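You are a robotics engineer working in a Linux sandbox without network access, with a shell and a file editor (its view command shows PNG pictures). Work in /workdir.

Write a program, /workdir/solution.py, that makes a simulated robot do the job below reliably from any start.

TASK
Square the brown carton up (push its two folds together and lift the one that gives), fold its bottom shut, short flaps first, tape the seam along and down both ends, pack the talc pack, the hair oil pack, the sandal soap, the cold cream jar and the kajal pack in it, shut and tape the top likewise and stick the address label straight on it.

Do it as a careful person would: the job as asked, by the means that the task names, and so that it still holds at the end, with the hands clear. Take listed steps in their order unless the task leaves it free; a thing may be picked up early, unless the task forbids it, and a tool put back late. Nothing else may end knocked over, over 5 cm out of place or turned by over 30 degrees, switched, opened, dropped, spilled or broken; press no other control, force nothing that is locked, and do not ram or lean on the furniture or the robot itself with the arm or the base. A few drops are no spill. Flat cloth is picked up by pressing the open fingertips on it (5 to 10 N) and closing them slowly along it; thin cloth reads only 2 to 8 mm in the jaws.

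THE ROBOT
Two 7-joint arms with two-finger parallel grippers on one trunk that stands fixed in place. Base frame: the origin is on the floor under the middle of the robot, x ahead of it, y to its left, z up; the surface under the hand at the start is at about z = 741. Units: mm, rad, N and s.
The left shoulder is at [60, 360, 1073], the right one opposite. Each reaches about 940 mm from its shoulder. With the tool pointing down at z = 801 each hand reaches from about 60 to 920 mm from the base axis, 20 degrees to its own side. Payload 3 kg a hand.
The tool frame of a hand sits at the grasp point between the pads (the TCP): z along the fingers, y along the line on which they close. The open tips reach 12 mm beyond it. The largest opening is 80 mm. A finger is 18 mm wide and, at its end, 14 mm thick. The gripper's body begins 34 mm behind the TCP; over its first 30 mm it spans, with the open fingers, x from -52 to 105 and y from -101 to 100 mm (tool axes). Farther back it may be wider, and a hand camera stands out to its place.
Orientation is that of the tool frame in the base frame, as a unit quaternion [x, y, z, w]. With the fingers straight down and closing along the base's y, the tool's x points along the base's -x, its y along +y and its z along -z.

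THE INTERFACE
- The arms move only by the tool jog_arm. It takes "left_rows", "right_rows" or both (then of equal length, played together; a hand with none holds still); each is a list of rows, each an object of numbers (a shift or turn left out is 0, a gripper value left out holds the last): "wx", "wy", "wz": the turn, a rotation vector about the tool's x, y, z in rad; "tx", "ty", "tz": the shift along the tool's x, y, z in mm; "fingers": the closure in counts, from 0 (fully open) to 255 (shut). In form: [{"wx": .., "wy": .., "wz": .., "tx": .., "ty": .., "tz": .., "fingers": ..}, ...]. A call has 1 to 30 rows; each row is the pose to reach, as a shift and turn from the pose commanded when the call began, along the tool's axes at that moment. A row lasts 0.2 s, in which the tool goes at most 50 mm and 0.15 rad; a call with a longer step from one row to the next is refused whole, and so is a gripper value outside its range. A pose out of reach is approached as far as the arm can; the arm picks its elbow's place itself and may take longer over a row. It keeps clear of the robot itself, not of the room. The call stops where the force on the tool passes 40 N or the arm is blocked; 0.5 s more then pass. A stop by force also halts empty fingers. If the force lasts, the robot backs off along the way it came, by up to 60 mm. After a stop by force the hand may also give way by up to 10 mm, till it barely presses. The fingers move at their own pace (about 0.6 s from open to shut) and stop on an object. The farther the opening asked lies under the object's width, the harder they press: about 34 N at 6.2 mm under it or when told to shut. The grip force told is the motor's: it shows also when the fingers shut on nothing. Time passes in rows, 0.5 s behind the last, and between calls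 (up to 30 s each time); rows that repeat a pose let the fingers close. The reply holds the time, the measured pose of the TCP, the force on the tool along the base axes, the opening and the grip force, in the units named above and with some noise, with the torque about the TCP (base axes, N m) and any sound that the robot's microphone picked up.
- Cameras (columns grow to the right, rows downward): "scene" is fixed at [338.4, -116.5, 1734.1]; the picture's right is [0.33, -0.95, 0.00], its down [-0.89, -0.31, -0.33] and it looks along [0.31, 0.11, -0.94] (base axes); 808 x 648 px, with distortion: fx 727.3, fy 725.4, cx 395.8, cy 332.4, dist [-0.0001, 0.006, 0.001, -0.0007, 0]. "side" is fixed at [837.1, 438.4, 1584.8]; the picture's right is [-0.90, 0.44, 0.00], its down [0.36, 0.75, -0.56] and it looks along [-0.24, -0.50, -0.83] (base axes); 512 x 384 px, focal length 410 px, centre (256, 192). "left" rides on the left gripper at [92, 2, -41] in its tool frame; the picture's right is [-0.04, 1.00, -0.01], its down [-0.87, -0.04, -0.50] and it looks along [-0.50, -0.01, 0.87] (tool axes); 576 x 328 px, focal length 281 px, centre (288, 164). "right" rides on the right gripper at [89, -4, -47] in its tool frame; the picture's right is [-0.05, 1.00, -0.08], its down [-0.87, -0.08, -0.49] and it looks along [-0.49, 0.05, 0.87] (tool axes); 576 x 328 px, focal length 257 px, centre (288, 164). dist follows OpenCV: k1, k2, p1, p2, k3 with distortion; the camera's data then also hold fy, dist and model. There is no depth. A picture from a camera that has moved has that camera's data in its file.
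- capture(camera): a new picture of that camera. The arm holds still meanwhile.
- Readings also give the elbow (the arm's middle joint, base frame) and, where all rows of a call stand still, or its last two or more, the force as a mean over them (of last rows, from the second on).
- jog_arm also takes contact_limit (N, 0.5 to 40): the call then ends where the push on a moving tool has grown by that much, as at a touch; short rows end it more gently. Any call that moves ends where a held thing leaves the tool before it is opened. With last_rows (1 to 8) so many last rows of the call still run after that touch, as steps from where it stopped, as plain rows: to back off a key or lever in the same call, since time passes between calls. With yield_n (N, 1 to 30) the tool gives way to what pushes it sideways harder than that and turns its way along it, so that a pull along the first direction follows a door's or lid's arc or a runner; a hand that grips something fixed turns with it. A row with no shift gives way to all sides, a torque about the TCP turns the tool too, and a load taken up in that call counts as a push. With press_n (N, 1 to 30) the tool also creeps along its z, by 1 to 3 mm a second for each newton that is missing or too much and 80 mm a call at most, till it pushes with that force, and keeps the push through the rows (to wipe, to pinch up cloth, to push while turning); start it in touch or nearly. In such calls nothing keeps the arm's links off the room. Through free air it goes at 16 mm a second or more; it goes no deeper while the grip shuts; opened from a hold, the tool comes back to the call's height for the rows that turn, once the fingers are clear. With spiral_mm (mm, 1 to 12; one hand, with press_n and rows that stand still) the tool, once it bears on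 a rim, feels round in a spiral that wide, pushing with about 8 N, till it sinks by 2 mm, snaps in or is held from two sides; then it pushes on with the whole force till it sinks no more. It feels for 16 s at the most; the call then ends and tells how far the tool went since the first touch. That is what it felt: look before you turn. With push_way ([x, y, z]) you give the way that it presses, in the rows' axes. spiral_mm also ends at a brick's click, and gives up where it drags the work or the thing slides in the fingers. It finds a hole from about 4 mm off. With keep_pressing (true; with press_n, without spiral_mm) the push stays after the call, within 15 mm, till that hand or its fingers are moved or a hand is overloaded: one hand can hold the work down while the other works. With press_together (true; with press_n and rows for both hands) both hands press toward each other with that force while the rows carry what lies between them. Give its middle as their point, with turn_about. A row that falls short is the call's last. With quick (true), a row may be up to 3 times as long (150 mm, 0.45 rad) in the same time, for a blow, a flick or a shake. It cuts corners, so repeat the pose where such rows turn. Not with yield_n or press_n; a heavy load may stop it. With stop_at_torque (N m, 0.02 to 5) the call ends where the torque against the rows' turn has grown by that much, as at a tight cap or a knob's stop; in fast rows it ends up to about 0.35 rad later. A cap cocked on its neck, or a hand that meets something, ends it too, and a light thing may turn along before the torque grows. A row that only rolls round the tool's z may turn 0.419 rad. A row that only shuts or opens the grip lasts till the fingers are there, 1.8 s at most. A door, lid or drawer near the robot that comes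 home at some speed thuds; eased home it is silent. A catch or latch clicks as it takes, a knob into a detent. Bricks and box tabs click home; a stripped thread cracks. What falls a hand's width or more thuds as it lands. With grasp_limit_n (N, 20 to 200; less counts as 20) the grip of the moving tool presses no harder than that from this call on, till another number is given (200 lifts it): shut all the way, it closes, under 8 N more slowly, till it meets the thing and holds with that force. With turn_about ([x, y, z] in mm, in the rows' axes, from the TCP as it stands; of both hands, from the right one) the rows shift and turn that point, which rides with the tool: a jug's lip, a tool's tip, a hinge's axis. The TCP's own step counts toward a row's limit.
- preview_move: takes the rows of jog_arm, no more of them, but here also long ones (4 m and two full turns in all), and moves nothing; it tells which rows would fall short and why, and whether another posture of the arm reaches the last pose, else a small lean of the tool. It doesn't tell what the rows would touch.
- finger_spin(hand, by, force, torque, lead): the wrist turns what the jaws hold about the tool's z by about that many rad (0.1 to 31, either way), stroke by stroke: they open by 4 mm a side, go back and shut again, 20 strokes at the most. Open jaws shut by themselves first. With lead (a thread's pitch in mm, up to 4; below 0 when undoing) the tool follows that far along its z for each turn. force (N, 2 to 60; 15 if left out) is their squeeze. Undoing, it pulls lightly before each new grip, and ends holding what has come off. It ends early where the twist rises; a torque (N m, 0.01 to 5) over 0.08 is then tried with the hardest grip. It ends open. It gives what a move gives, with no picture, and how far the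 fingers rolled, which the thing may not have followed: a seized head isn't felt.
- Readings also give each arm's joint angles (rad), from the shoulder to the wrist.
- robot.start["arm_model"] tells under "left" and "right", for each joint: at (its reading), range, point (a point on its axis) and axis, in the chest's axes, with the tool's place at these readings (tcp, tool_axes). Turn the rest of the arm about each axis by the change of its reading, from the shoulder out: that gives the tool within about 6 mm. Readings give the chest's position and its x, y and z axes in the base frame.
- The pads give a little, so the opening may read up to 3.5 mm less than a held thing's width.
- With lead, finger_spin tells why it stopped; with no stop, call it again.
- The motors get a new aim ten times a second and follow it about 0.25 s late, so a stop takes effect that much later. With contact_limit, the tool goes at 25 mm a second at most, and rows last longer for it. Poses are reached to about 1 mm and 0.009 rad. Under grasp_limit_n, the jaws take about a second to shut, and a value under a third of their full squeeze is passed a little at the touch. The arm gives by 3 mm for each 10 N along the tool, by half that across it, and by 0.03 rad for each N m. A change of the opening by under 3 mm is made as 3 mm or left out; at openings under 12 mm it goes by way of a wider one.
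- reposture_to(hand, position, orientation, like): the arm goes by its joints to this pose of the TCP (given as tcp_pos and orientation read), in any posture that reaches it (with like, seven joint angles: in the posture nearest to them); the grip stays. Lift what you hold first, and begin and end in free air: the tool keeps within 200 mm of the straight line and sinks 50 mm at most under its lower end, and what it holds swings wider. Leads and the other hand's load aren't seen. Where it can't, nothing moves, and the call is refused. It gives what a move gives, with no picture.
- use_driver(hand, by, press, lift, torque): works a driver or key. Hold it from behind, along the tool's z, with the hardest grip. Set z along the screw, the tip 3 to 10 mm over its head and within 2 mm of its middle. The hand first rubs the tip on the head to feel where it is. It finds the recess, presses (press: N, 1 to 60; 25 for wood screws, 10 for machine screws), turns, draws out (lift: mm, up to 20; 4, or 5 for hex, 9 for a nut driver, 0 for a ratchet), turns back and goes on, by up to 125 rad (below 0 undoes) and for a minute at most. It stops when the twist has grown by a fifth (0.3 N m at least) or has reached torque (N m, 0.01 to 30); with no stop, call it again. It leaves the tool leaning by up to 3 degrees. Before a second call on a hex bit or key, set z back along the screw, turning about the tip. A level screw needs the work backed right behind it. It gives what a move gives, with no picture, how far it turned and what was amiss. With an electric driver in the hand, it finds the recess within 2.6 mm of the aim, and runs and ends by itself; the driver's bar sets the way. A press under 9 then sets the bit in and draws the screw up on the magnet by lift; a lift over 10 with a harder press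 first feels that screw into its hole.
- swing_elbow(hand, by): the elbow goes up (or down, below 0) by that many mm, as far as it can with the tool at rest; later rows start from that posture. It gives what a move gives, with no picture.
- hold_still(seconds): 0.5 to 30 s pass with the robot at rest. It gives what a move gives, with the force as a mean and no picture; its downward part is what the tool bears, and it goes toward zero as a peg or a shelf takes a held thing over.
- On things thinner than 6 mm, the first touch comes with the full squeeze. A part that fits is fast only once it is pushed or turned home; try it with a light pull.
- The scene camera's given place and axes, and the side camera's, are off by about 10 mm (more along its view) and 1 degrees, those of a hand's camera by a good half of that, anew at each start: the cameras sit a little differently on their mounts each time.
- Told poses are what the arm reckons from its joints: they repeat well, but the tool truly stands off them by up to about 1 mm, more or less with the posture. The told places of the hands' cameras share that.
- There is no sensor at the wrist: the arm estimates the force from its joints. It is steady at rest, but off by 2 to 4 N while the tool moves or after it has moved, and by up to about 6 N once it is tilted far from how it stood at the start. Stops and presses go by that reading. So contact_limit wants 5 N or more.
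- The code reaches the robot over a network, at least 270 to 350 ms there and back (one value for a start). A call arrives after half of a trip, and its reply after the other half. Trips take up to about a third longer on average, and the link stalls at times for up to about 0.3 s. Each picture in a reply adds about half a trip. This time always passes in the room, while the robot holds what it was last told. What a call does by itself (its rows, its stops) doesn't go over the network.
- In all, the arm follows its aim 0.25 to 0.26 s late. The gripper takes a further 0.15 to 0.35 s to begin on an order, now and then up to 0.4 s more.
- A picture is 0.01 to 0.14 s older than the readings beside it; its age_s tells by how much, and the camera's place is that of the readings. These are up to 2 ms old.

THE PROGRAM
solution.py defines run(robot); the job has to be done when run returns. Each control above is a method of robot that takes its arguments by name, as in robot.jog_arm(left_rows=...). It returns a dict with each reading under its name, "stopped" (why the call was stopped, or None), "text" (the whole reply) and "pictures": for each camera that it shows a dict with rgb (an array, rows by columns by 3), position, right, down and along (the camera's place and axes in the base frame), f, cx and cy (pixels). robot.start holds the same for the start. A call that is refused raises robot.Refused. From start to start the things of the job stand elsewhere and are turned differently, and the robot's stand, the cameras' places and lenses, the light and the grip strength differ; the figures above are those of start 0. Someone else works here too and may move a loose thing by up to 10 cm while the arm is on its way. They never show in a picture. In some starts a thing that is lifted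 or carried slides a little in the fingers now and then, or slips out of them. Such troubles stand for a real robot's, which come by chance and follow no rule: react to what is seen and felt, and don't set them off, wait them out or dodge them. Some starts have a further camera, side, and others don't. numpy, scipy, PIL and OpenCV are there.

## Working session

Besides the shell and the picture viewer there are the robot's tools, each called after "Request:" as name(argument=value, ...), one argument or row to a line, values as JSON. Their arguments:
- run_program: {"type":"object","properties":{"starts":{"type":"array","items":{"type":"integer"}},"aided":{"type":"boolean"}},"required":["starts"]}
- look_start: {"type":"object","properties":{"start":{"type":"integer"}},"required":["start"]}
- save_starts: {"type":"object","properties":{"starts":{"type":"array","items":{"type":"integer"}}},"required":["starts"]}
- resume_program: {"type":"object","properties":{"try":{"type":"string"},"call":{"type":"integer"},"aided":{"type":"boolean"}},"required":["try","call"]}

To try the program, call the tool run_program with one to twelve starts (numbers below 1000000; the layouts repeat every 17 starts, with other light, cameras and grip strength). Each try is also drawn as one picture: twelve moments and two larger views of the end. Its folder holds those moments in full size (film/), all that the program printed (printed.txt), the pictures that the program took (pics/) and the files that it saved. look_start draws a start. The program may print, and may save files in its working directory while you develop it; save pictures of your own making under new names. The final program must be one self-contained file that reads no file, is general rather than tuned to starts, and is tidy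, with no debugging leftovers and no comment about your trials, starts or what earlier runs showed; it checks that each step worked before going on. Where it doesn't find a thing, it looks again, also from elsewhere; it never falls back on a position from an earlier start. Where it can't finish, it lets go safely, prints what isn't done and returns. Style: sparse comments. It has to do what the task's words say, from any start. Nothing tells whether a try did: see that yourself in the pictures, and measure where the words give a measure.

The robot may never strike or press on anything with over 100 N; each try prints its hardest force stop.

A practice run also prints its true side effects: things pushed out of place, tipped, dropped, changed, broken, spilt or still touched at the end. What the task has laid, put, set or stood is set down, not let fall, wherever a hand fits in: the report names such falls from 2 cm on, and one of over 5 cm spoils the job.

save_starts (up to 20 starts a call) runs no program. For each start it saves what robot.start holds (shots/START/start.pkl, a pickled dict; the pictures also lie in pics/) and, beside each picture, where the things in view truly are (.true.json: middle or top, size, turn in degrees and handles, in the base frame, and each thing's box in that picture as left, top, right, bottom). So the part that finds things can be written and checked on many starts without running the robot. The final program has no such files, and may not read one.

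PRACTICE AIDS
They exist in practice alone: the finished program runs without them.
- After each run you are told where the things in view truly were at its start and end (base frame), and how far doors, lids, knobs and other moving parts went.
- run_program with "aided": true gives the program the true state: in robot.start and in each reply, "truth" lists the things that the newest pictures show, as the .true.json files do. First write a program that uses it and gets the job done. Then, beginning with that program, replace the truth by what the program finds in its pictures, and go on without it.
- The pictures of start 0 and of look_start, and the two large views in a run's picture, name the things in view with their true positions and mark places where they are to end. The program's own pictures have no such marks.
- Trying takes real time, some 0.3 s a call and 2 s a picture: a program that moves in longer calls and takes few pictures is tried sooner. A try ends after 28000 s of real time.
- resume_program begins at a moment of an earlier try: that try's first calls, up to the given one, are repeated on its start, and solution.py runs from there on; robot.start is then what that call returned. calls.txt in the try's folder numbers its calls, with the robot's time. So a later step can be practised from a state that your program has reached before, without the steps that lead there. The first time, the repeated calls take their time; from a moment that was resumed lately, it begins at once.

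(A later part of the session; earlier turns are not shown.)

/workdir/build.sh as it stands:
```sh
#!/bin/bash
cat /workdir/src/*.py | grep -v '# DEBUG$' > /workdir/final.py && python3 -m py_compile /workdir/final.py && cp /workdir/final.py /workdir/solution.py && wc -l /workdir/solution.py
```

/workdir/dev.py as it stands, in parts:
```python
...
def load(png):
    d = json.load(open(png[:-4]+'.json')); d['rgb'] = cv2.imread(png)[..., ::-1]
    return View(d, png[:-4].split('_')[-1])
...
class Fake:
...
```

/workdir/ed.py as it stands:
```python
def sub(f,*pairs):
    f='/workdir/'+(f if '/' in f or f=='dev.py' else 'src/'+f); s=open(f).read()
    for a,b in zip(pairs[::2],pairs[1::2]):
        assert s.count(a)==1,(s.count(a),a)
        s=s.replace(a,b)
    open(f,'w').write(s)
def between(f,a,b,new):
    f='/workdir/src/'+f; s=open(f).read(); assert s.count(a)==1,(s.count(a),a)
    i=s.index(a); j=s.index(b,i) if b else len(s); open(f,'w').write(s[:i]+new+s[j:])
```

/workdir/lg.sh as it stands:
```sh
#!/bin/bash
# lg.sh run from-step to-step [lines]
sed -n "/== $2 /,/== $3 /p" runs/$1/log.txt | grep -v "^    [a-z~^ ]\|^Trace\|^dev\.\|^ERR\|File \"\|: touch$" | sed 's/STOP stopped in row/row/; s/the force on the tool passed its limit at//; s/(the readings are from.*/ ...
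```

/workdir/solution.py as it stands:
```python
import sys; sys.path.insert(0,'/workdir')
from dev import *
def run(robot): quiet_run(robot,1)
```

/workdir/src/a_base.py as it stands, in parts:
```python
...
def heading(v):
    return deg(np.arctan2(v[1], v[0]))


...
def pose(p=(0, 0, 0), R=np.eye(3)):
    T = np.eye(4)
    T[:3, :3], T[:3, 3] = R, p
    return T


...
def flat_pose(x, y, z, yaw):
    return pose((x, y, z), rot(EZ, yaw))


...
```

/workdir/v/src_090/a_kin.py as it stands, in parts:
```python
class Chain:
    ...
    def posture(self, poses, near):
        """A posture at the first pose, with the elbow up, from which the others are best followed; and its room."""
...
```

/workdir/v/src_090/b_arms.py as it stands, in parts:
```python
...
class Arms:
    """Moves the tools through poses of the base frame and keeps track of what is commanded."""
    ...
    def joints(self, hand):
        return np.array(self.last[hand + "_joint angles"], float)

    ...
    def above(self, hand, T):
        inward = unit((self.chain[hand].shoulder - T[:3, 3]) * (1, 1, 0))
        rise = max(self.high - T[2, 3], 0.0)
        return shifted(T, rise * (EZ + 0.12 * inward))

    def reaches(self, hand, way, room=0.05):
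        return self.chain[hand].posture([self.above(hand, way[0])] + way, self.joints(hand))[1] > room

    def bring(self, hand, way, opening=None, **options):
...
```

View /workdir/runs/091_start198/film.png

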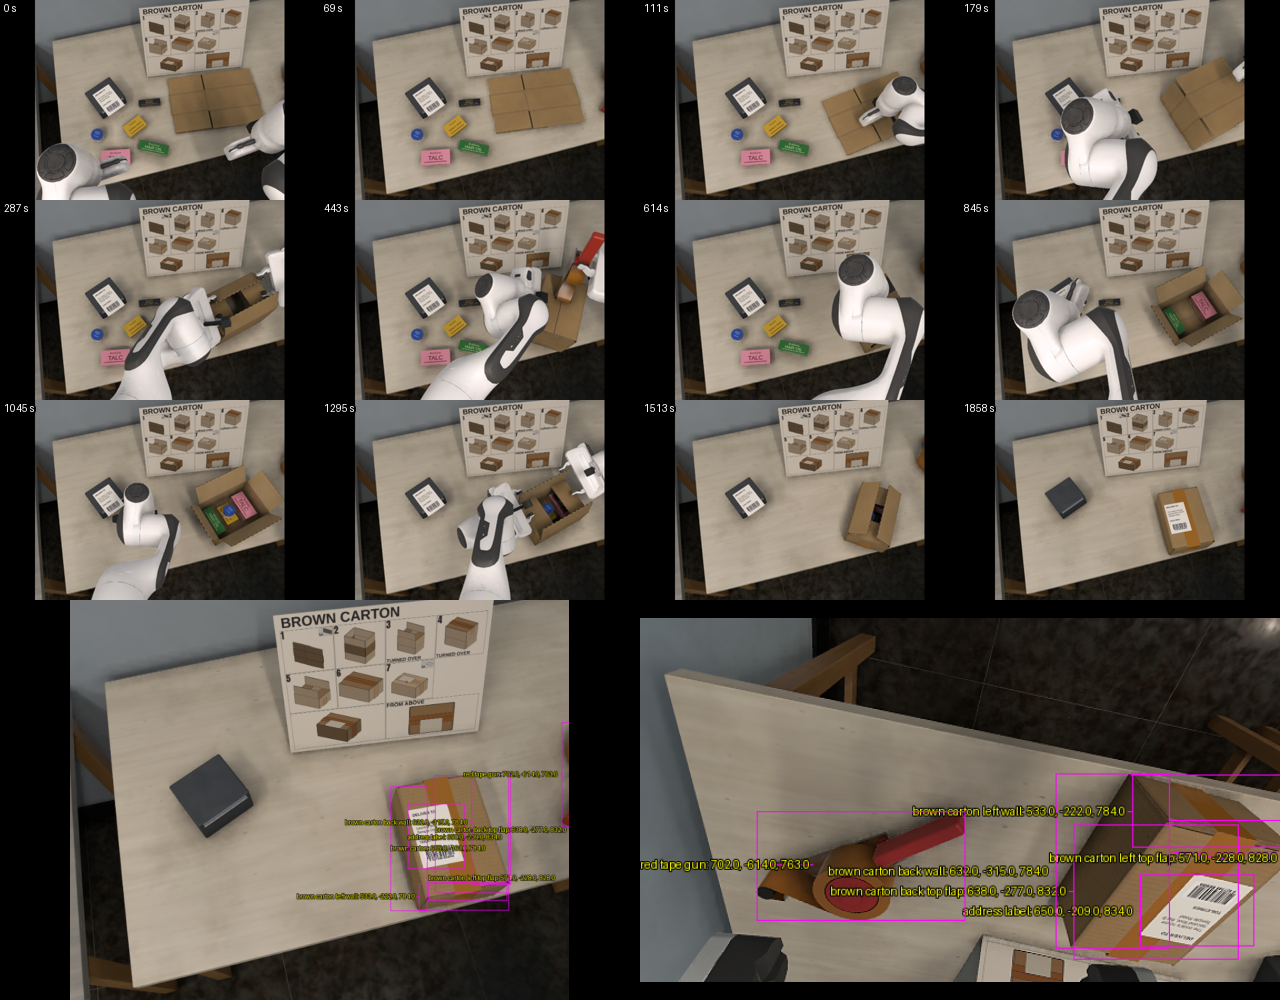

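```bash
cd /workdir && W=330 ./lg.sh 091_start198 17 18 24; cat v/ps1.txt | cut -c1-200
```

```text
== 17 tape the top [591] 1362s real 1082
 [604] see carton 646 -281 51 [100 -1 46 89 45 89] q99 e(-0.5 0.5 0.1) a90 bt46 ft46 lt87 rt87
 [606] see tape gun 650 -691 6 [0] q87 e(1.7 -0.2 0.6)
 [621] slid gun [-31.4 5.9 -20. -32.9 -2.1 -18.3] 34.0
 [632] slid gun [ 1.5 2.5 0.3 0.1 -1.6 -0.3] 33.7
 [638] slid gun [ 0.7 2.5 0.8 0.3 -0.3 0.2] 33.2
 -45:11:0 [655] slid gun [ 1.2 2.5 0.1 -0.6 -0.4 -0.5] 33.8
 -28:11:0 [662] slid gun [ -4.4 -13.4 1.1 1.1 4. -0.7] 33.9
 [662] 1480.9 jog_arm R [ 754.1 -366.1 1088.1] F[ 1.9 0.3 -1.1] w22.1 heard: rip, snap
 [668] slid gun [-1.2 -0.5 2.3 -0.9 0. -0.6] 34.2
 !! job:73 tape:79 tape:132 tape:122
Trying to tape the top: the tape doesn't come off the gun.
== 17 tape the top [677] 1517s real 1263
 [679] see tape gun 684 -696 8 [0] q85 e(1.7 -0.8 0.3)
 [691] see tape gun 649 -691 5 [0] q90 e(1.1 -0.7 0.0)
 [695] see carton 644 -280 51 [100 0 52 90 51 90] q97 e(-0.5 0.3 0.3) a90 bt52 ft52 lt87 rt87
 [697] see tape gun 650 -691 5 [0] q87 e(1.7 -0.9 -0.0)
 -45:2:1 -28:2:2 -11:2:3 -105:2:4 -86:2:5 -67:2:6 -48:2:7 -29:2:8 -10:2:9 10:2:10 29:2:11 48:2:12 67:2:13 86:2:14 105:2:15 -11:4:16 -27:4:17 -42:4:18 [761] 1670.9 jog_arm R [ 475.6 -143.6 948.6] F[-0.6 0.8 -0.8] w22.1 heard: snap
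 cut 49
 [776] see carton 645 -280 51 [100 0 87 89 86 90] q91 e(-0.0 0.3 0.1) a90 bt90 ft90 lt90 rt90
== 18 stick the label on [776] 1708s real 1497
43 9 Sr:cream>660,100 | Sr:talc>620,180 M:sandal>948,7 FAIL no hand gets at the sandal soap 4s [620. 180.]25 [892. 104.]-69
63 12 | || Sl:talc>640,240 ok ok Dl:sandal>832,39(t34) Sl:sandal>780,40 ok M:cream>996,338 HAUL FAIL no hand gets at the cold cream jar 8s [996. 338.]-66 [893. 224.]-87
76 8 | Sl:talc>680,20 Sl:oil>580,240 || ok ok ok Sl:cream>660,200 ok M:kajal>893,-23 HAUL FAIL no hand gets at the kajal pack 5s [893. -23.]118 [821. 132.]-86
78 10 | Sl:oil>740,40 Sr:sandal>600,160 Sl:oil>600,260 M:kajal>939,-11 FAIL no hand gets at the kajal pack 12s [601.  55.]178 [842. 165.]-75
79 11 | || Sl:talc>640,200 ok ok Dl:sandal>696,90(t14) ok Sl:cream>700,180 ok M:kajal>912,44 HAUL FAIL no hand gets at the kajal pack 6s [912.  44.]-104 [890. 163.]-71
86 1 | Sl:sandal>700,40 M:talc>943,-24 Dl:oil>787,-26(t14) Sr:oil>600,260 Sl:sandal>680,80 FAIL no hand gets at the talc pack 7s [943. -24.]-91 [856. 133.]-91
89 4 | || M:talc>917,40 Sl:oil>640,0 HAUL FAIL no hand gets at the talc pack 6s [917.  40.]-110 [842. 284.]-76
98 13 | Sl:oil>600,20 Sl:kajal>700,80 || M:talc>904,-79 HAUL Dr:talc>824,-79(t21) ok ok ok ok ok 5s
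99 14 | Sl:oil>620,220 M:talc>945,-35 Sr:sandal>660,20 FAIL no hand gets at the talc pack 4s [945. -35.]4 [816. 112.]-88
```

```bash
cd /workdir && ./build.sh && cp final.py v/final_092.py
```

```text
1710 /workdir/solution.py
```

Request:
run_program(
  starts=[306,309,318,319],
)

```text
start 306: the program ran to its end; ended at 1450 s after 633 calls; force stops 0; side effects: none; picture: runs/092_start306/film.png
truly, at the start (base frame, mm): brown carton middle [653.0, -157.0, 743.0], turned -77.0 degrees; talc pack middle [709.0, 51.0, 756.0], turned -160.0 degrees; brown carton inside top [612.0, -167.0, 820.0], turned -77.0 degrees; hair oil pack middle [850.0, 19.0, 759.0], turned 152.0 degrees; sandal soap middle [587.0, 30.0, 754.0], turned -2.0 degrees; cold cream jar middle [589.0, 223.0, 757.0], turned 78.0 degrees; kajal pack middle [625.0, 121.0, 751.0], turned 98.0 degrees; address label middle [821.0, 178.0, 816.0], turned -95.0 degrees; brown carton back bottom flap middle [603.0, -323.0, 752.0], turned to 0.0 degrees (shut 90.0, open 0.0); brown carton front bottom flap middle [569.0, -177.0, 743.0], turned to 0.0 degrees (shut 90.0, open 0.0); brown carton left bottom flap middle [565.0, -142.0, 750.0], turned to 0.0 degrees (shut 90.0, open 0.0); label feeder middle [847.0, 176.0, 779.0], turned -95.0 degrees; brown carton back wall middle [687.0, -303.0, 752.0], turned to 178.0 degrees (shut 90.0, open 0.0); brown carton left wall middle [645.0, -123.0, 750.0], turned to 2.0 degrees (shut 90.0, open 0.0); brown carton right bottom flap middle [615.0, -356.0, 746.0], turned to -0.0 degrees (shut 90.0, open 0.0); brown carton right wall middle [695.0, -338.0, 746.0], turned to 2.0 degrees (shut 90.0, open 0.0)
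truly, at the end (base frame, mm): brown carton middle [654.0, -163.0, 791.0], turned -9.0 degrees; talc pack middle [712.0, -247.0, 763.0], turned -100.0 degrees; brown carton inside top [643.0, -239.0, 749.0], turned -9.0 degrees; hair oil pack middle [574.0, -217.0, 766.0], turned -100.0 degrees; sandal soap middle [635.0, -229.0, 758.0], turned 81.0 degrees; cold cream jar middle [634.0, -226.0, 787.0], turned 118.0 degrees; kajal pack middle [699.0, -244.0, 787.0], turned 80.0 degrees; address label middle [650.0, -209.0, 841.0], turned -99.0 degrees; brown carton back top flap middle [637.0, -278.0, 839.0], turned to 90.2 degrees (shut 90.0, open 0.0); brown carton left top flap middle [570.0, -228.0, 836.0], turned to 89.9 degrees (shut 90.0, open 0.0); brown carton back wall middle [631.0, -315.0, 791.0], turned to 90.3 degrees (shut 90.0, open 0.0); brown carton left wall middle [532.0, -223.0, 791.0], turned to 89.7 degrees (shut 90.0, open 0.0)
truly, parts that move: brown carton back bottom flap turns from 90 (shut) to 0 (open) degrees: 0 at the start, 0 to 90.3 on the way, 90 at the end; brown carton front bottom flap turns from 90 (shut) to 0 (open) degrees: 0 at the start, 0 to 90.3 on the way, 90 at the end; brown carton left bottom flap turns from 90 (shut) to 0 (open) degrees: 0 at the start, 0 to 101.7 on the way, 89.7 at the end; brown carton back wall turns from 90 (shut) to 0 (open) degrees: 178 at the start, 48 to 178 on the way, 90.3 at the end; brown carton left wall turns from 90 (shut) to 0 (open) degrees: 2 at the start, 2 to 100.3 on the way, 89.7 at the end; brown carton right bottom flap turns from 90 (shut) to 0 (open) degrees: -0 at the start, -0 to 100.4 on the way, 89.7 at the end; brown carton right wall turns from 90 (shut) to 0 (open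) degrees: 2 at the start, 2 to 132 on the way, 89.7 at the end; brown carton left top flap turns from 90 (shut) to 0 (open) degrees: 0 at the start, -34 to 105.9 on the way, 89.9 at the end
The parcel is packed, taped and labelled.

start 309: the program ran to its end; ended at 462 s after 184 calls; force stops 0; side effects: none; picture: runs/092_start309/film.png
truly, at the start (base frame, mm): brown carton middle [694.0, -178.0, 748.0], turned -99.0 degrees; talc pack middle [885.0, -43.0, 761.0], turned 102.0 degrees; brown carton inside top [652.0, -172.0, 825.0], turned -99.0 degrees; hair oil pack middle [642.0, 95.0, 764.0], turned -75.0 degrees; sandal soap middle [745.0, 52.0, 760.0], turned 32.0 degrees; cold cream jar middle [572.0, 109.0, 763.0], turned -142.0 degrees; kajal pack middle [554.0, -25.0, 756.0], turned -102.0 degrees; address label middle [851.0, 180.0, 822.0], turned -93.0 degrees; brown carton back bottom flap middle [586.0, -313.0, 757.0], turned to 0.0 degrees (shut 90.0, open 0.0); brown carton front bottom flap middle [609.0, -165.0, 748.0], turned to 0.0 degrees (shut 90.0, open 0.0); brown carton back wall middle [671.0, -326.0, 757.0], turned to 178.0 degrees (shut 90.0, open 0.0); brown carton left bottom flap middle [618.0, -131.0, 755.0], turned to 0.0 degrees (shut 90.0, open 0.0); brown carton left wall middle [699.0, -144.0, 755.0], turned to 2.0 degrees (shut 90.0, open 0.0); brown carton back top flap middle [756.0, -340.0, 757.0], turned to 0.0 degrees (shut 90.0, open 0.0); brown carton front top flap middle [779.0, -192.0, 748.0], turned to 0.0 degrees (shut 90.0, open 0.0); brown carton left top flap middle [781.0, -156.0, 755.0], turned to 0.0 degrees (shut 90.0, open 0.0)
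truly, at the end (base frame, mm): brown carton middle [569.0, -348.0, 871.0], turned -2.0 degrees; talc pack middle [556.0, 200.0, 761.0], turned 0.0 degrees; brown carton inside top [571.0, -271.0, 913.0], turned -2.0 degrees; hair oil pack middle [642.0, 95.0, 764.0], turned -75.0 degrees; sandal soap middle [745.0, 52.0, 760.0], turned 32.0 degrees; cold cream jar middle [572.0, 109.0, 763.0], turned -142.0 degrees; kajal pack middle [560.0, 0.0, 756.0], turned -180.0 degrees; address label middle [851.0, 180.0, 822.0], turned -93.0 degrees; brown carton front bottom flap middle [569.0, -347.0, 957.0], turned to 1.4 degrees (shut 90.0, open 0.0); brown carton left bottom flap middle [500.0, -279.0, 953.0], turned to 1.1 degrees (shut 90.0, open 0.0); brown carton left wall middle [499.0, -279.0, 871.0], turned to 58.1 degrees (shut 90.0, open 0.0); brown carton front top flap middle [569.0, -348.0, 784.0], turned to 0.4 degrees (shut 90.0, open 0.0); brown carton left top flap middle [499.0, -279.0, 788.0], turned to 0.0 degrees (shut 90.0, open 0.0); brown carton back bottom flap middle [652.0, -220.0, 957.0], turned to 1.5 degrees (shut 90.0, open 0.0); brown carton right bottom flap middle [722.0, -288.0, 953.0], turned to 0.3 degrees (shut 90.0, open 0.0); brown carton right wall middle [722.0, -288.0, 871.0], turned to 58.1 degrees (shut 90.0, open 0.0)
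truly, parts that move: brown carton back bottom flap turns from 90 (shut) to 0 (open) degrees: 0 at the start, 0 to 1.5 on the way, 1.5 at the end; brown carton front bottom flap turns from 90 (shut) to 0 (open) degrees: 0 at the start, 0 to 1.5 on the way, 1.4 at the end; brown carton back wall turns from 90 (shut) to 0 (open) degrees: 178 at the start, 47.9 to 178 on the way, 121.9 at the end; brown carton left bottom flap turns from 90 (shut) to 0 (open) degrees: 0 at the start, 0 to 2.5 on the way, 1.1 at the end; brown carton left wall turns from 90 (shut) to 0 (open) degrees: 2 at the start, 2 to 132.1 on the way, 58.1 at the end; brown carton back top flap turns from 90 (shut) to 0 (open) degrees: 0 at the start, -0.2 to 0.3 on the way, -0.2 at the end; brown carton front top flap turns from 90 (shut) to 0 (open) degrees: 0 at the start, 0 to 0.4 on the way, 0.4 at the end; brown carton left top flap turns from 90 (shut) to 0 (open) degrees: 0 at the start, 0 to 0 on the way, 0 at the end
Trying to fold the bottom shut: the carton isn't seen.
Trying to fold the bottom shut: the carton isn't seen.
Trying to fold the bottom shut: the carton isn't seen.
Trying to fold the bottom shut: the carton isn't seen.
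Not done: fold the bottom shut; tape the bottom; turn the carton over; spread the long flaps; turn the carton round; spread the short flaps; pack the talc pack; pack the hair oil pack; pack the sandal soap; pack the cold cream jar; pack the kajal pack; raise the long flaps; fold the top shut; tape the top; stick the label on; press the label down; put the tape gun back.

start 318: the program ran to its end; ended at 1600 s after 715 calls; force stops 0; side effects: none; picture: runs/092_start318/film.png
truly, at the start (base frame, mm): brown carton middle [722.0, -106.0, 745.0], turned -95.0 degrees; talc pack middle [668.0, 250.0, 758.0], turned -72.0 degrees; brown carton inside top [680.0, -102.0, 822.0], turned -95.0 degrees; hair oil pack middle [639.0, 86.0, 761.0], turned 152.0 degrees; sandal soap middle [910.0, 117.0, 757.0], turned 172.0 degrees; cold cream jar middle [918.0, 342.0, 761.0], turned -66.0 degrees; kajal pack middle [754.0, 139.0, 753.0], turned 89.0 degrees; address label middle [867.0, 223.0, 819.0], turned -87.0 degrees; brown carton back bottom flap middle [623.0, -248.0, 755.0], turned to 0.0 degrees (shut 90.0, open 0.0); brown carton front bottom flap middle [636.0, -98.0, 745.0], turned to 0.0 degrees (shut 90.0, open 0.0); brown carton left bottom flap middle [643.0, -64.0, 752.0], turned to 0.0 degrees (shut 90.0, open 0.0); brown carton back wall middle [709.0, -255.0, 755.0], turned to 178.0 degrees (shut 90.0, open 0.0); brown carton left wall middle [726.0, -71.0, 752.0], turned to 2.0 degrees (shut 90.0, open 0.0); brown carton back top flap middle [795.0, -263.0, 755.0], turned to 0.0 degrees (shut 90.0, open 0.0); brown carton front top flap middle [808.0, -114.0, 745.0], turned to 0.0 degrees (shut 90.0, open 0.0); brown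 carton left top flap middle [808.0, -79.0, 752.0], turned to 0.0 degrees (shut 90.0, open 0.0)
truly, at the end (base frame, mm): brown carton middle [655.0, -163.0, 794.0], turned -8.0 degrees; talc pack middle [714.0, -241.0, 765.0], turned -100.0 degrees; brown carton inside top [644.0, -239.0, 752.0], turned -8.0 degrees; hair oil pack middle [576.0, -209.0, 768.0], turned -101.0 degrees; sandal soap middle [640.0, -231.0, 760.0], turned -99.0 degrees; cold cream jar middle [638.0, -223.0, 790.0], turned -68.0 degrees; kajal pack middle [703.0, -239.0, 789.0], turned 80.0 degrees; address label middle [650.0, -208.0, 844.0], turned -98.0 degrees; brown carton back top flap middle [638.0, -278.0, 842.0], turned to 90.2 degrees (shut 90.0, open 0.0); brown carton left top flap middle [571.0, -229.0, 838.0], turned to 89.9 degrees (shut 90.0, open 0.0); brown carton back wall middle [633.0, -315.0, 794.0], turned to 90.2 degrees (shut 90.0, open 0.0); brown carton left wall middle [533.0, -223.0, 794.0], turned to 89.8 degrees (shut 90.0, open 0.0)
truly, parts that move: brown carton back bottom flap turns from 90 (shut) to 0 (open) degrees: 0 at the start, 0 to 90.3 on the way, 90 at the end; brown carton front bottom flap turns from 90 (shut) to 0 (open) degrees: 0 at the start, 0 to 90.3 on the way, 90 at the end; brown carton left bottom flap turns from 90 (shut) to 0 (open) degrees: 0 at the start, 0 to 102.1 on the way, 89.7 at the end; brown carton back wall turns from 90 (shut) to 0 (open) degrees: 178 at the start, 47.8 to 178 on the way, 90.2 at the end; brown carton left wall turns from 90 (shut) to 0 (open) degrees: 2 at the start, 2 to 132.2 on the way, 89.8 at the end; brown carton back top flap turns from 90 (shut) to 0 (open) degrees: 0 at the start,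 -43.8 to 90.3 on the way, 90.2 at the end; brown carton front top flap turns from 90 (shut) to 0 (open) degrees: 0 at the start, -35.3 to 90.3 on the way, 90.2 at the end; brown carton left top flap turns from 90 (shut) to 0 (open) degrees: 0 at the start, -34.5 to 102 on the way, 89.9 at the end
The parcel is packed, taped and labelled.

start 319: the program ran to its end; ended at 94 s after 45 calls; force stops 0; side effects: none; picture: runs/092_start319/film.png
truly, at the start (base frame, mm): brown carton middle [754.0, -189.0, 735.0], turned -78.0 degrees; talc pack middle [846.0, -1.0, 747.0], turned -8.0 degrees; brown carton inside top [713.0, -197.0, 811.0], turned -78.0 degrees; hair oil pack middle [584.0, 14.0, 750.0], turned 125.0 degrees; sandal soap middle [597.0, 115.0, 746.0], turned 62.0 degrees; cold cream jar middle [683.0, 210.0, 751.0], turned -65.0 degrees; kajal pack middle [746.0, -17.0, 742.0], turned -84.0 degrees; address label middle [827.0, 122.0, 808.0], turned -84.0 degrees; brown carton front bottom flap middle [670.0, -207.0, 735.0], turned to 0.0 degrees (shut 90.0, open 0.0); brown carton back bottom flap middle [701.0, -353.0, 744.0], turned to 0.0 degrees (shut 90.0, open 0.0); brown carton left bottom flap middle [666.0, -171.0, 741.0], turned to 0.0 degrees (shut 90.0, open 0.0); label feeder middle [853.0, 125.0, 770.0], turned -84.0 degrees; brown carton right bottom flap middle [712.0, -387.0, 737.0], turned to -0.0 degrees (shut 90.0, open 0.0); brown carton left wall middle [747.0, -154.0, 741.0], turned to 2.0 degrees (shut 90.0, open 0.0); brown carton back wall middle [785.0, -335.0, 744.0], turned to 178.0 degrees (shut 90.0, open 0.0)
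truly, at the end (base frame, mm): brown carton middle [754.0, -189.0, 735.0], turned -78.0 degrees; talc pack middle [846.0, -1.0, 747.0], turned -8.0 degrees; brown carton inside top [713.0, -197.0, 811.0], turned -78.0 degrees; hair oil pack middle [584.0, 14.0, 750.0], turned 125.0 degrees; sandal soap middle [597.0, 115.0, 746.0], turned 62.0 degrees; cold cream jar middle [683.0, 210.0, 751.0], turned -65.0 degrees; kajal pack middle [746.0, -17.0, 742.0], turned -84.0 degrees; address label middle [827.0, 122.0, 808.0], turned -84.0 degrees
truly, parts that move: brown carton front bottom flap turns from 90 (shut) to 0 (open) degrees: 0 at the start, 0 to 0 on the way, 0 at the end; brown carton back bottom flap turns from 90 (shut) to 0 (open) degrees: 0 at the start, 0 to 0 on the way, 0 at the end; brown carton left bottom flap turns from 90 (shut) to 0 (open) degrees: 0 at the start, 0 to 0 on the way, 0 at the end; brown carton right bottom flap turns from 90 (shut) to 0 (open) degrees: -0 at the start, -0 to -0 on the way, -0 at the end; brown carton left wall turns from 90 (shut) to 0 (open) degrees: 2 at the start, 2 to 2 on the way, 2 at the end; brown carton back wall turns from 90 (shut) to 0 (open) degrees: 178 at the start, 178 to 178 on the way, 178 at the end; brown carton left top flap turns from 90 (shut) to 0 (open) degrees: 0 at the start, 0 to 0 on the way, 0 at the end; brown carton front top flap turns from 90 (shut) to 0 (open) degrees: 0 at the start, 0 to 0 on the way, 0 at the end
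Trying to lay the tape gun aside: the right hand can't reach [ 801. -720.  762.].
Trying to lay the tape gun aside: the right hand can't reach [ 800. -720.  762.].
Trying to lay the tape gun aside: the right hand can't reach [ 800. -720.  762.].
Trying to lay the tape gun aside: the right hand can't reach [ 801. -719.  762.].
Not done: lay the tape gun aside; square the carton up; stand it bottom up; fold the bottom shut; tape the bottom; turn the carton over; spread the long flaps; turn the carton round; spread the short flaps; pack the talc pack; pack the hair oil pack; pack the sandal soap; pack the cold cream jar; pack the kajal pack; raise the long flaps; fold the top shut; tape the top; stick the label on; press the label down; put the tape gun back.
```

View /workdir/runs/092_start309/film.png

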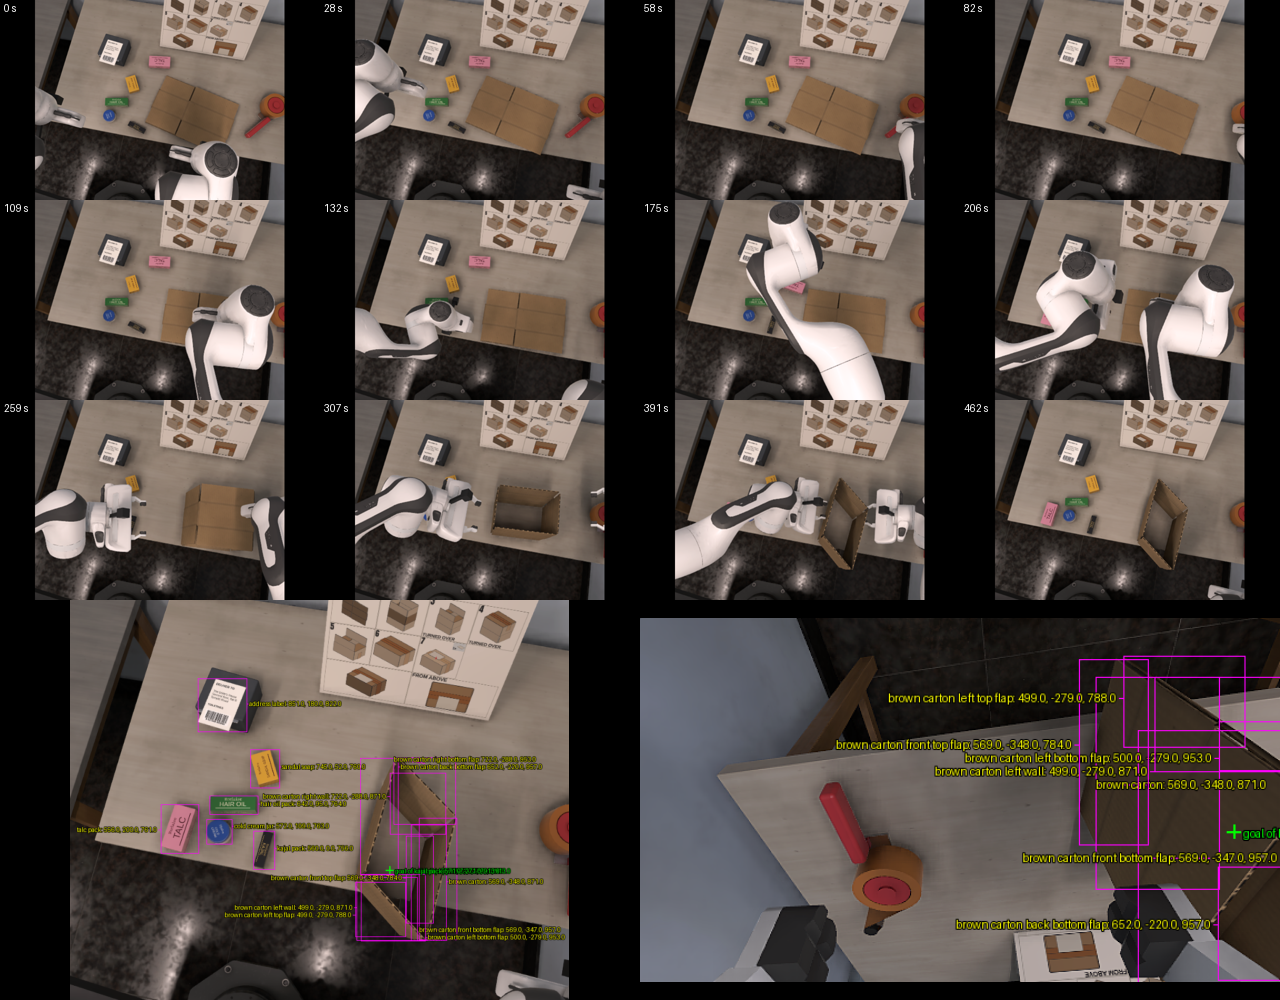

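```bash
cd /workdir && tail -n 75 runs/092_start309/calls.txt | cut -c1-90 | head -42 | paste - - ; ls runs/092_start309/pics | grep png | tail -14 | paste -s
```

```text
110 250.0 s jog_arm	111 253.0 s jog_arm
112 254.1 s jog_arm	113 257.6 s reposture_to
114 259.0 s jog_arm	115 259.3 s capture
116 261.6 s jog_arm	117 265.0 s jog_arm
118 265.3 s capture	119 267.6 s jog_arm
120 269.7 s jog_arm	121 272.0 s jog_arm
122 273.6 s jog_arm	123 276.1 s jog_arm
124 278.5 s jog_arm	125 285.3 s jog_arm
126 291.1 s jog_arm	127 293.7 s jog_arm
128 296.5 s jog_arm	129 298.1 s jog_arm
130 300.9 s jog_arm	131 301.2 s capture
132 302.9 s jog_arm	133 304.9 s jog_arm
134 305.2 s capture	135 307.1 s jog_arm
136 308.7 s jog_arm	137 310.2 s jog_arm
138 315.5 s jog_arm	139 322.3 s jog_arm
140 326.1 s jog_arm	141 328.3 s jog_arm
142 332.9 s jog_arm	143 335.1 s jog_arm
144 342.4 s jog_arm	145 345.4 s jog_arm
146 347.2 s jog_arm	147 349.2 s jog_arm
148 356.7 s jog_arm	149 360.9 s jog_arm
150 363.1 s jog_arm	151 366.9 s jog_arm
104_right.png	118_right.png	143_left.png	146_right.png	161_left.png	164_right.png	196_left.png	199_right.png	204_left.png	206_right.png	210_left.png	212_right.png	217_left.png	219_right.png
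```

```bash
cd /workdir && python3 - <<'E'
from ed import *
sub('b_arms.py','''    def reaches(self, hand, way, room=0.05):
        return self.chain[hand].posture([self.above(hand, way[0])] + way, self.joints(hand))[1] > room
''','''    def room(self, hand, way):
        return self.chain[hand].posture([self.above(hand, way[0])] + way, self.joints(hand))[1]

    def reaches(self, hand, way, room=0.05):
        return self.room(hand, way) > room
''')
E
cat > exp/gunreach.py <<'E'
import sys; sys.path.insert(0,'/workdir')
from dev import *
A=Arms(Fake(0)); seen={}
for f in sorted(glob.glob('runs/0[89]*/state01.pkl')):
    D=pickle.load(open(f,'rb'))[2]; seen[int(f.split('start')[1].split('/')[0])%17]=D
GR=[pose((x, 0, 0), rot(EY, -lean) @ aim(-EZ, camera)) for x, lean, camera in ((53, 6, -EX), (20,22,-EX),(50,6,EX),(50, 22, EX), (-12, 34, EX))]
for i,D in sorted(seen.items()):
    A.high=D['arms','high']; G=D['gun','home']; P=flat_pose(650,D['self','bench'][1,3]-410,G[2,3],5)
    print(i,G[:2,3].round(),round(heading(G[:,0])),P[1,3],*[f"{A.room('right',[G@g,P@g]):.2f}/{A.room('right',[P@g,G@g]):.2f}" for g in GR])
E
python3 exp/gunreach.py; printf "import sys; sys.path.insert(0,'/workdir')\nfrom dev import *\ndef run(robot): quiet_run(robot,1,last=4,retry=False)\n" > solution.py
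```

```text
0 [ 774. -632.] 40 -690.0 0.40/0.40 0.35/0.32 0.00/0.00 0.06/0.00 0.32/0.00
1 [ 710. -675.] 65 -690.0 0.50/0.49 0.35/0.31 0.00/0.00 0.06/0.00 0.37/0.00
2 [ 686. -397.] -27 -650.0 0.49/0.49 0.28/0.19 0.34/0.14 0.35/0.13 0.13/0.00
3 [ 686. -543.] -38 -690.0 0.49/0.47 0.32/0.23 0.26/0.08 0.28/0.08 0.01/0.00
4 [ 782. -578.] 58 -690.0 0.49/0.49 0.35/0.32 0.00/0.00 0.05/0.00 0.33/0.00
5 [ 804. -475.] 54 -665.0 0.47/0.47 0.34/0.30 0.00/0.00 0.08/0.00 0.30/0.00
6 [ 639. -626.] -13 -690.0 0.51/0.51 0.20/0.23 0.16/0.08 0.18/0.08 0.12/0.00
7 [ 832. -613.] 55 -690.0 -9.00/-19.38 0.00/0.00 -9.00/-18.59 -7.78/-7.92 0.21/0.00
8 [ 669. -610.] -9 -690.0 0.50/0.47 0.23/0.25 0.16/0.08 0.18/0.08 0.17/0.00
9 [ 723. -750.] 50 -690.0 0.46/0.46 0.34/0.32 0.00/0.00 0.04/0.00 0.35/0.00
10 [ 802. -640.] 48 -690.0 -4.47/-4.47 0.35/0.32 -3.52/-4.27 0.05/0.00 0.33/0.00
11 [ 636. -547.] -55 -690.0 0.47/0.43 0.24/0.21 0.25/0.09 0.28/0.09 0.03/0.00
12 [ 737. -525.] 22 -690.0 0.50/0.49 0.33/0.32 0.06/0.08 0.06/0.08 0.00/0.00
13 [ 805. -708.] 64 -690.0 -9.00/-20.39 -9.00/-21.53 -9.00/-20.28 -9.00/-20.92 -9.00/-29.07
14 [ 729. -716.] 25 -690.0 0.42/0.41 0.33/0.32 0.00/0.00 0.00/0.00 0.25/0.00
15 [ 693. -664.] 13 -690.0 0.50/0.50 0.33/0.32 0.00/0.08 0.00/0.08 0.02/0.00
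16 [ 646. -429.] -36 -690.0 0.46/0.47 0.24/0.18 0.24/0.09 0.25/0.08 0.02/0.00
```

Request:
run_program(
  starts=[309],
  aided=true,
)

```text
start 309: the program ran to its end; ended at 59 s after 32 calls; force stops 0; side effects: none; picture: runs/093_start309/film.png
truly, at the start (base frame, mm): brown carton middle [694.0, -178.0, 748.0], turned -99.0 degrees; talc pack middle [885.0, -43.0, 761.0], turned 102.0 degrees; brown carton inside top [652.0, -172.0, 825.0], turned -99.0 degrees; hair oil pack middle [642.0, 95.0, 764.0], turned -75.0 degrees; sandal soap middle [745.0, 52.0, 760.0], turned 32.0 degrees; cold cream jar middle [572.0, 109.0, 763.0], turned -142.0 degrees; kajal pack middle [554.0, -25.0, 756.0], turned -102.0 degrees; address label middle [851.0, 180.0, 822.0], turned -93.0 degrees; brown carton back bottom flap middle [586.0, -313.0, 757.0], turned to 0.0 degrees (shut 90.0, open 0.0); brown carton front bottom flap middle [609.0, -165.0, 748.0], turned to 0.0 degrees (shut 90.0, open 0.0); brown carton back wall middle [671.0, -326.0, 757.0], turned to 178.0 degrees (shut 90.0, open 0.0); brown carton left bottom flap middle [618.0, -131.0, 755.0], turned to 0.0 degrees (shut 90.0, open 0.0); brown carton left wall middle [699.0, -144.0, 755.0], turned to 2.0 degrees (shut 90.0, open 0.0); brown carton back top flap middle [756.0, -340.0, 757.0], turned to 0.0 degrees (shut 90.0, open 0.0); brown carton front top flap middle [779.0, -192.0, 748.0], turned to 0.0 degrees (shut 90.0, open 0.0); brown carton left top flap middle [781.0, -156.0, 755.0], turned to 0.0 degrees (shut 90.0, open 0.0)
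truly, at the end (base frame, mm): brown carton middle [694.0, -178.0, 748.0], turned -99.0 degrees; talc pack middle [885.0, -43.0, 761.0], turned 102.0 degrees; brown carton inside top [652.0, -172.0, 825.0], turned -99.0 degrees; hair oil pack middle [642.0, 95.0, 764.0], turned -75.0 degrees; sandal soap middle [745.0, 52.0, 760.0], turned 32.0 degrees; cold cream jar middle [572.0, 109.0, 763.0], turned -142.0 degrees; kajal pack middle [554.0, -25.0, 756.0], turned -102.0 degrees; address label middle [851.0, 180.0, 822.0], turned -93.0 degrees; brown carton right bottom flap middle [584.0, -348.0, 751.0], turned to -0.0 degrees (shut 90.0, open 0.0); brown carton back bottom flap middle [586.0, -313.0, 757.0], turned to 0.0 degrees (shut 90.0, open 0.0); brown carton right wall middle [665.0, -361.0, 751.0], turned to 2.0 degrees (shut 90.0, open 0.0); brown carton back wall middle [671.0, -326.0, 757.0], turned to 178.0 degrees (shut 90.0, open 0.0)
truly, parts that move: brown carton back bottom flap turns from 90 (shut) to 0 (open) degrees: 0 at the start, 0 to 0 on the way, 0 at the end; brown carton front bottom flap turns from 90 (shut) to 0 (open) degrees: 0 at the start, 0 to 0 on the way, 0 at the end; brown carton back wall turns from 90 (shut) to 0 (open) degrees: 178 at the start, 178 to 178 on the way, 178 at the end; brown carton left bottom flap turns from 90 (shut) to 0 (open) degrees: 0 at the start, 0 to 0 on the way, 0 at the end; brown carton left wall turns from 90 (shut) to 0 (open) degrees: 2 at the start, 2 to 2 on the way, 2 at the end; brown carton back top flap turns from 90 (shut) to 0 (open) degrees: 0 at the start, 0 to 0 on the way, 0 at the end; brown carton front top flap turns from 90 (shut) to 0 (open) degrees: 0 at the start,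 0 to 0 on the way, 0 at the end; brown carton left top flap turns from 90 (shut) to 0 (open) degrees: 0 at the start, 0 to 0 on the way, 0 at the end
ERR Unseen("the kajal pack isn't seen")
```

```bash
cd /workdir && python3 - <<'E'
from ed import *
sub('exp/gunreach.py','''GR=[pose((x, 0, 0), rot(EY, -lean) @ aim(-EZ, camera)) for x, lean, camera in ((53, 6, -EX), (20,22,-EX),(50,6,EX),(50, 22, EX), (-12, 34, EX))]''',
'''GR=[pose((x, 0, 0), rot(EX,roll)@rot(EY, -lean) @ DOWN) for x, lean, roll in ((53, 6, 0),(53,6,-7),(53,6,-13), (20,22,0),(20,22,-13),(20,22,13))]''','sorted(seen.items())','[(i,seen[i]) for i in (7,10,13)]')
E
python3 exp/gunreach.py; grep " see " runs/093_start309/log.txt | cut -c1-100; cat src/c_cam.py
```

```text
7 [ 832. -613.] 55 -690.0 -9.00/-19.38 -1.81/-1.81 0.32/0.32 0.00/0.00 0.22/0.17 -9.00/-34.50
10 [ 802. -640.] 48 -690.0 -4.47/-4.47 0.34/0.34 0.41/0.40 0.35/0.32 0.22/0.23 -1.71/-14.40
13 [ 805. -708.] 64 -690.0 -9.00/-20.39 -1.63/-1.63 0.34/0.34 -9.00/-21.53 0.22/0.17 -9.00/-13.92
   [32] see address label 850 180 -3 [0] q99 e(-0.8 -0.4 0.2)
   [32] see tape gun 686 -542 323 [0] q84 
   [32] see talc pack 884 -42 102 [101  50  29] q100 e(1.0 0.3 -0.3)
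   [32] see hair oil pack 641 95 106 [102  35  36] q92 e(-0.0 -0.7 0.8)
   [32] see sandal soap 745 53 32 [74 47 27] q98 e(-0.0 0.8 0.1)
   [32] see cold cream jar 572 109 0 [50 52 34] q99 e(0.4 0.2 -0.0)
   [32] see kajal pack 556 -25 78 [80 24 20] q52 e(-0.7 1.9 0.2)


# ---------------------------------------------------------------- pictures
# A colour is log(red / green) + 1j * log(blue / green), counted from the table's.

TALC, OIL, SOAP, JAR, KAJAL = GOODS = ("talc pack", "hair oil pack", "sandal soap", "cold cream jar", "kajal pack")
COLOURS = {TALC: 0.35 + 0.26j, OIL: -0.36 - 0.26j, SOAP: 0.14 - 0.82j, JAR: -0.4 + 0.66j, "card": 0.17 - 0.21j, "red": 0.85 + 0.14j}


def colour_of(log):
    return log[..., 0] - log[..., 1] + 1j * (log[..., 2] - log[..., 1])


class View:
    def __init__(self, picture, hand):
        self.hand, self.rgb = hand, np.ascontiguousarray(picture["rgb"], np.uint8)
        axes = np.column_stack([picture["right"], picture["down"], picture["along"]])
        self.T = pose(picture["position"], Rotation.from_matrix(axes).as_matrix())
        self.f, self.c = picture["f"], np.array([picture["cx"], picture["cy"]]) - 0.5
        self.log = np.log(cv2.GaussianBlur(self.rgb.astype(np.float32), (0, 0), 0.9) + 3)
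        self.clear, self.colours = np.ones(self.rgb.shape[:2], bool), COLOURS

    def project(self, points):
        q = apply(inv(self.T), points)
        return np.clip(q[..., :2] / np.maximum(q[..., 2:], 1.0) * self.f + self.c, -2e4, 2e4)

    def rays(self, pixels):
        """In the camera's axes."""
        return np.column_stack([(pixels - self.c) / self.f, np.ones(len(pixels))])

    def cover(self, parts, grown=0):
        mask = np.zeros(self.clear.shape, np.uint8)
        for part in parts:
            cv2.fillConvexPoly(mask, cv2.convexHull(np.int32(16 * self.project(part))), 1, shift=4)
        return cv2.dilate(mask, np.ones((2 * grown + 1,) * 2)) if grown else mask

    def likeness(self, kind, ignored=()):
        """For each pixel, from 0 to 1, how much it looks like that; nan where it can't tell."""
        colour, light = colour_of(self.log), self.log.max(-1)
        if kind in COLOURS:
            q = colour / self.colours[kind]
            like = np.minimum(1.2 * q.real - 1.3 * np.maximum(abs(q.imag) - 0.15, 0), 3 * (light + 2))
            if kind == TALC:
                like = np.minimum(like, 4.3 - 2 * q.real)
        elif kind == "table":
            like = np.minimum((0.17 - abs(colour)) / 0.12, (light + 0.9) / 0.4)
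        elif kind == "label":
            like = np.exp(self.log.min(-1)) / 1.7
        else:
            around = np.minimum(cv2.morphologyEx(light, cv2.MORPH_CLOSE, np.ones((81, 81))), 0.15)
            like = np.minimum((around - self.log[..., 0] - 0.1) / 0.7, (0.7 - abs(colour)) / 0.15)
            like = cv2.morphologyEx(like, cv2.MORPH_CLOSE, np.ones((5, 5)))
        like = np.clip(like, 0, 1 + (kind == KAJAL)).astype(np.float32)
        like[~self.clear | (self.cover(ignored, 2) > 0)] = np.nan
        return like


def sample(image, pixels):
    return cv2.remap(image, pixels.astype(np.float32), None, cv2.INTER_LINEAR, borderValue=(np.nan,) * 4)


def meet(A, d, B, e):
    """For rays of two cameras: where they pass each other, by what angle they miss, and the sine between them."""
    d, e = (np.einsum("...ij,...j->...i", T[..., :3, :3], v) for T, v in ((A, d), (B, e)))
    base, across = B[..., :3, 3] - A[..., :3, 3], np.cross(d, e)
    sine = np.linalg.norm(across, axis=-1) + 1e-9
    a, b, miss = (np.sum(v * across, -1) / sine ** 2 for v in (np.cross(base, e), np.cross(base, d), base * sine[:, None]))
    return A[..., :3, 3] + a[:, None] * d, miss / (np.hypot(a, b) + 1e-9), sine


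def calibrate(views):
    """How each hand's camera sits off its told place, from marks that two pictures share."""
    marks, pairs, rays = [], [], []
    for view in views:
        grey = cv2.cvtColor(view.rgb, cv2.COLOR_RGB2GRAY)
        points, looks = cv2.SIFT_create(contrastThreshold=0.02, enable_precise_upscale=True).detectAndCompute(
            cv2.convertScaleAbs(grey, alpha=150 / np.percentile(grey, 75)), view.clear.astype(np.uint8))
        marks.append((view.rays(np.array([p.pt for p in points])), np.sqrt(looks / looks.sum(1, keepdims=True))))
    for i, j in combinations(range(len(views)), 2):
        alike = [m for m, second in cv2.BFMatcher().knnMatch(marks[i][1], marks[j][1], 2) if m.distance < 0.8 * second.distance]
        d, e = marks[i][0][[m.queryIdx for m in alike]], marks[j][0][[m.trainIdx for m in alike]]
        point, miss, sine = meet(views[i].T, d, views[j].T, e)
        good = (abs(miss) < 0.06) & (abs(point[:, 2] - TABLE - 100) < 150) & (abs(point[:, 0] - 875) < 425) & (sine > 0.1)
        if good.sum() >= 5:
            pairs += [(i, j)] * good.sum()
            rays += list(np.stack([d[good], e[good]], 1))
    if len(pairs) < 60:
        raise Failed("the hands' cameras show too little to be calibrated")
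    pairs, rays = np.array(pairs), np.array(rays)

    def offsets(x):
        return {hand: pose(5 * p[:3], Rotation.from_rotvec(0.01 * p[3:]).as_matrix()) for hand, p in zip(HANDS, x.reshape(2, 6))}

    def misses(x, kept):
        off = offsets(x)
        T = np.array([view.T @ off[view.hand] for view in views])[pairs[kept]]
        return np.r_[270 * meet(T[:, 0], rays[kept, 0], T[:, 1], rays[kept, 1])[1], 0.3 * x]

    x, kept = np.zeros(12), slice(None)
    for scale in (4, 1, 0.5):
        x = least_squares(misses, x, args=(kept,), loss="cauchy", f_scale=scale).x
        kept = abs(misses(x, slice(None))[:-12]) < 4 * scale
    return offsets(x)


class Fit:
    """Fits a shape's outline to pictures. Its numbers are x, y, z, yaw and what the shape takes to give its convex parts."""

    def __init__(self, views, kind, shape, ignored=()):
        self.shape = shape
        self.seen = [(view, view.likeness(kind, ignored)) for view in views]
        self.gains = [np.nan_to_num(np.minimum(like, 1) - (0.4 if kind in GOODS else 0.5)) for _, like in self.seen]

    def parts(self, numbers):
        T = flat_pose(*numbers[:4])
        return [apply(T, part) for part in self.shape(*numbers[4:])]

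    def plan(self, points, unseen=0.0):
        likes = np.array([sample(like, view.project(points)) for view, like in self.seen]) - unseen
        return np.nansum(likes, 0) / (np.isfinite(likes).sum(0) + 0.5) + unseen

    def matches(self, numbers):
        parts = self.parts(numbers)
        return np.array([gain[view.cover(parts).view(bool)].sum() for (view, _), gain in zip(self.seen, self.gains)])

    def covered(self, numbers):
        """Glare hides a thing's colour from some pictures, so those that speak against it count less."""
        matches = self.matches(numbers)
        return np.maximum(matches, 0.2 * matches).sum()

    def climb(self, guess, spread, scales=(0.6, 0.3, 0.12)):
        def score(x):
            return self.covered(guess + x * spread) - 5 * len(self.seen) * (x[2] ** 2 + np.sum(x[4:] ** 2))

        x = np.zeros(len(guess))
        best = score(x)
        for scale in scales:
            for _ in range(4):
                before = best
                for k, sign in product(np.flatnonzero(spread), (1, -1)):
                    step = sign * scale * np.eye(len(x))[k]
                    while (trial := score(x + step)) > best + 0.5:
                        x, best = x + step, trial
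                if best == before:
                    break
        return guess + x * spread

    def rim(self, view, parts):
        """Points on the outline, as weights of the parts' corners, and the way out at each."""
        corners = np.eye(sum(map(len, parts)))
        weights, normals, first = [], [], 0
        for part in parts:
            pixels = view.project(part)
            hull = cv2.convexHull(pixels.astype(np.float32), returnPoints=False)[:, 0]
            for a, b in zip(hull, np.roll(hull, -1)):
                dx, dy = pixels[b] - pixels[a] + 1e-9
                n = int(np.clip(np.hypot(dx, dy) / 3, 1, 40))
                t = (np.arange(n)[:, None] + 0.5) / n
                weights.append((1 - t) * corners[first + a] + t * corners[first + b])
                normals += [unit((dy, -dx))] * n
            first += len(part)
        weights, normals = np.vstack(weights), np.array(normals)
        beyond = view.project(weights @ np.vstack(parts))[:, None] + normals[:, None] * np.array([[2.5], [5]])
        free = sample(view.cover(parts).astype(np.float32), beyond).max(1) < 0.3
        return weights[free], normals[free]

    def edges(self, view, like, parts, reach):
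        weights, normals = self.rim(view, parts)
        if not len(weights):
            return view, weights, normals, np.zeros(0), np.zeros(0)
        pixels, steps = view.project(weights @ np.vstack(parts)), np.arange(-reach - 1.5, reach + 1.6, 0.5)
        profile = sample(like, pixels[:, None] + normals[:, None] * steps[:, None])
        shown = np.isfinite(profile).all(1)
        fall, steps = profile[shown, :-6] - profile[shown, 6:], steps[3:-3]
        peak = steps[(fall * (1 - 0.3 * (steps / reach) ** 2)).argmax(1)]
        crest = np.maximum(fall, 1e-6) ** 4 * (abs(steps - peak[:, None]) < 2.1)
        at = np.sum(pixels * normals, 1)[shown] + crest @ steps / crest.sum(1)
        return view, weights[shown], normals[shown], at, np.clip(fall.max(1) / 0.25 - 0.4, 0, 1)

    def refine(self, numbers, guess, spread):
        """The numbers that put the outline on the pictures' edges, and the share of it that lies on one."""
        free = np.flatnonzero(spread)
        numbers, matches = numbers.copy(), self.matches(numbers)
        seen = [pair for pair, match in zip(self.seen, matches) if match > 0 or 2 * np.sum(matches > 0) < np.sum(matches != 0)]

        def misses(numbers):
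            corners = np.vstack(self.parts(numbers))
            return np.concatenate([np.sum(view.project(w @ corners) * n, 1) - at for view, w, n, at, _ in found])

        for reach in (7, 5, 3, 3):
            found = [self.edges(view, like, self.parts(numbers), reach) for view, like in seen or self.seen]
            strength = np.concatenate([f[-1] for f in found])
            for _ in range(4):
                miss = misses(numbers)
                J = np.column_stack([misses(numbers + 0.1 * np.eye(len(numbers))[k]) - miss for k in free]) * spread[free] / 0.1
                weight = strength / (3 + len(miss) / 50) / (1 + (3 * miss / reach) ** 2)
                pull = J.T @ (weight * miss) + (numbers - guess)[free] / spread[free]
                numbers[free] -= spread[free] * np.linalg.solve(J.T * weight @ J + np.eye(len(free)), pull)
        return numbers, strength @ (abs(misses(numbers)) < 1.7) / max(len(strength), 25)

    def best(self, guesses, spread, tried=1):
        spread, fits = np.array(spread, float), []
        for guess in sorted(np.array(guesses, float), key=self.covered)[-tried:]:
            rough = self.climb(guess, spread)
            guess[[0, 1, 3]] = rough[[0, 1, 3]]
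            fits.append(self.refine(rough, guess, spread))
        return max(fits, key=lambda fit: fit[1])
```

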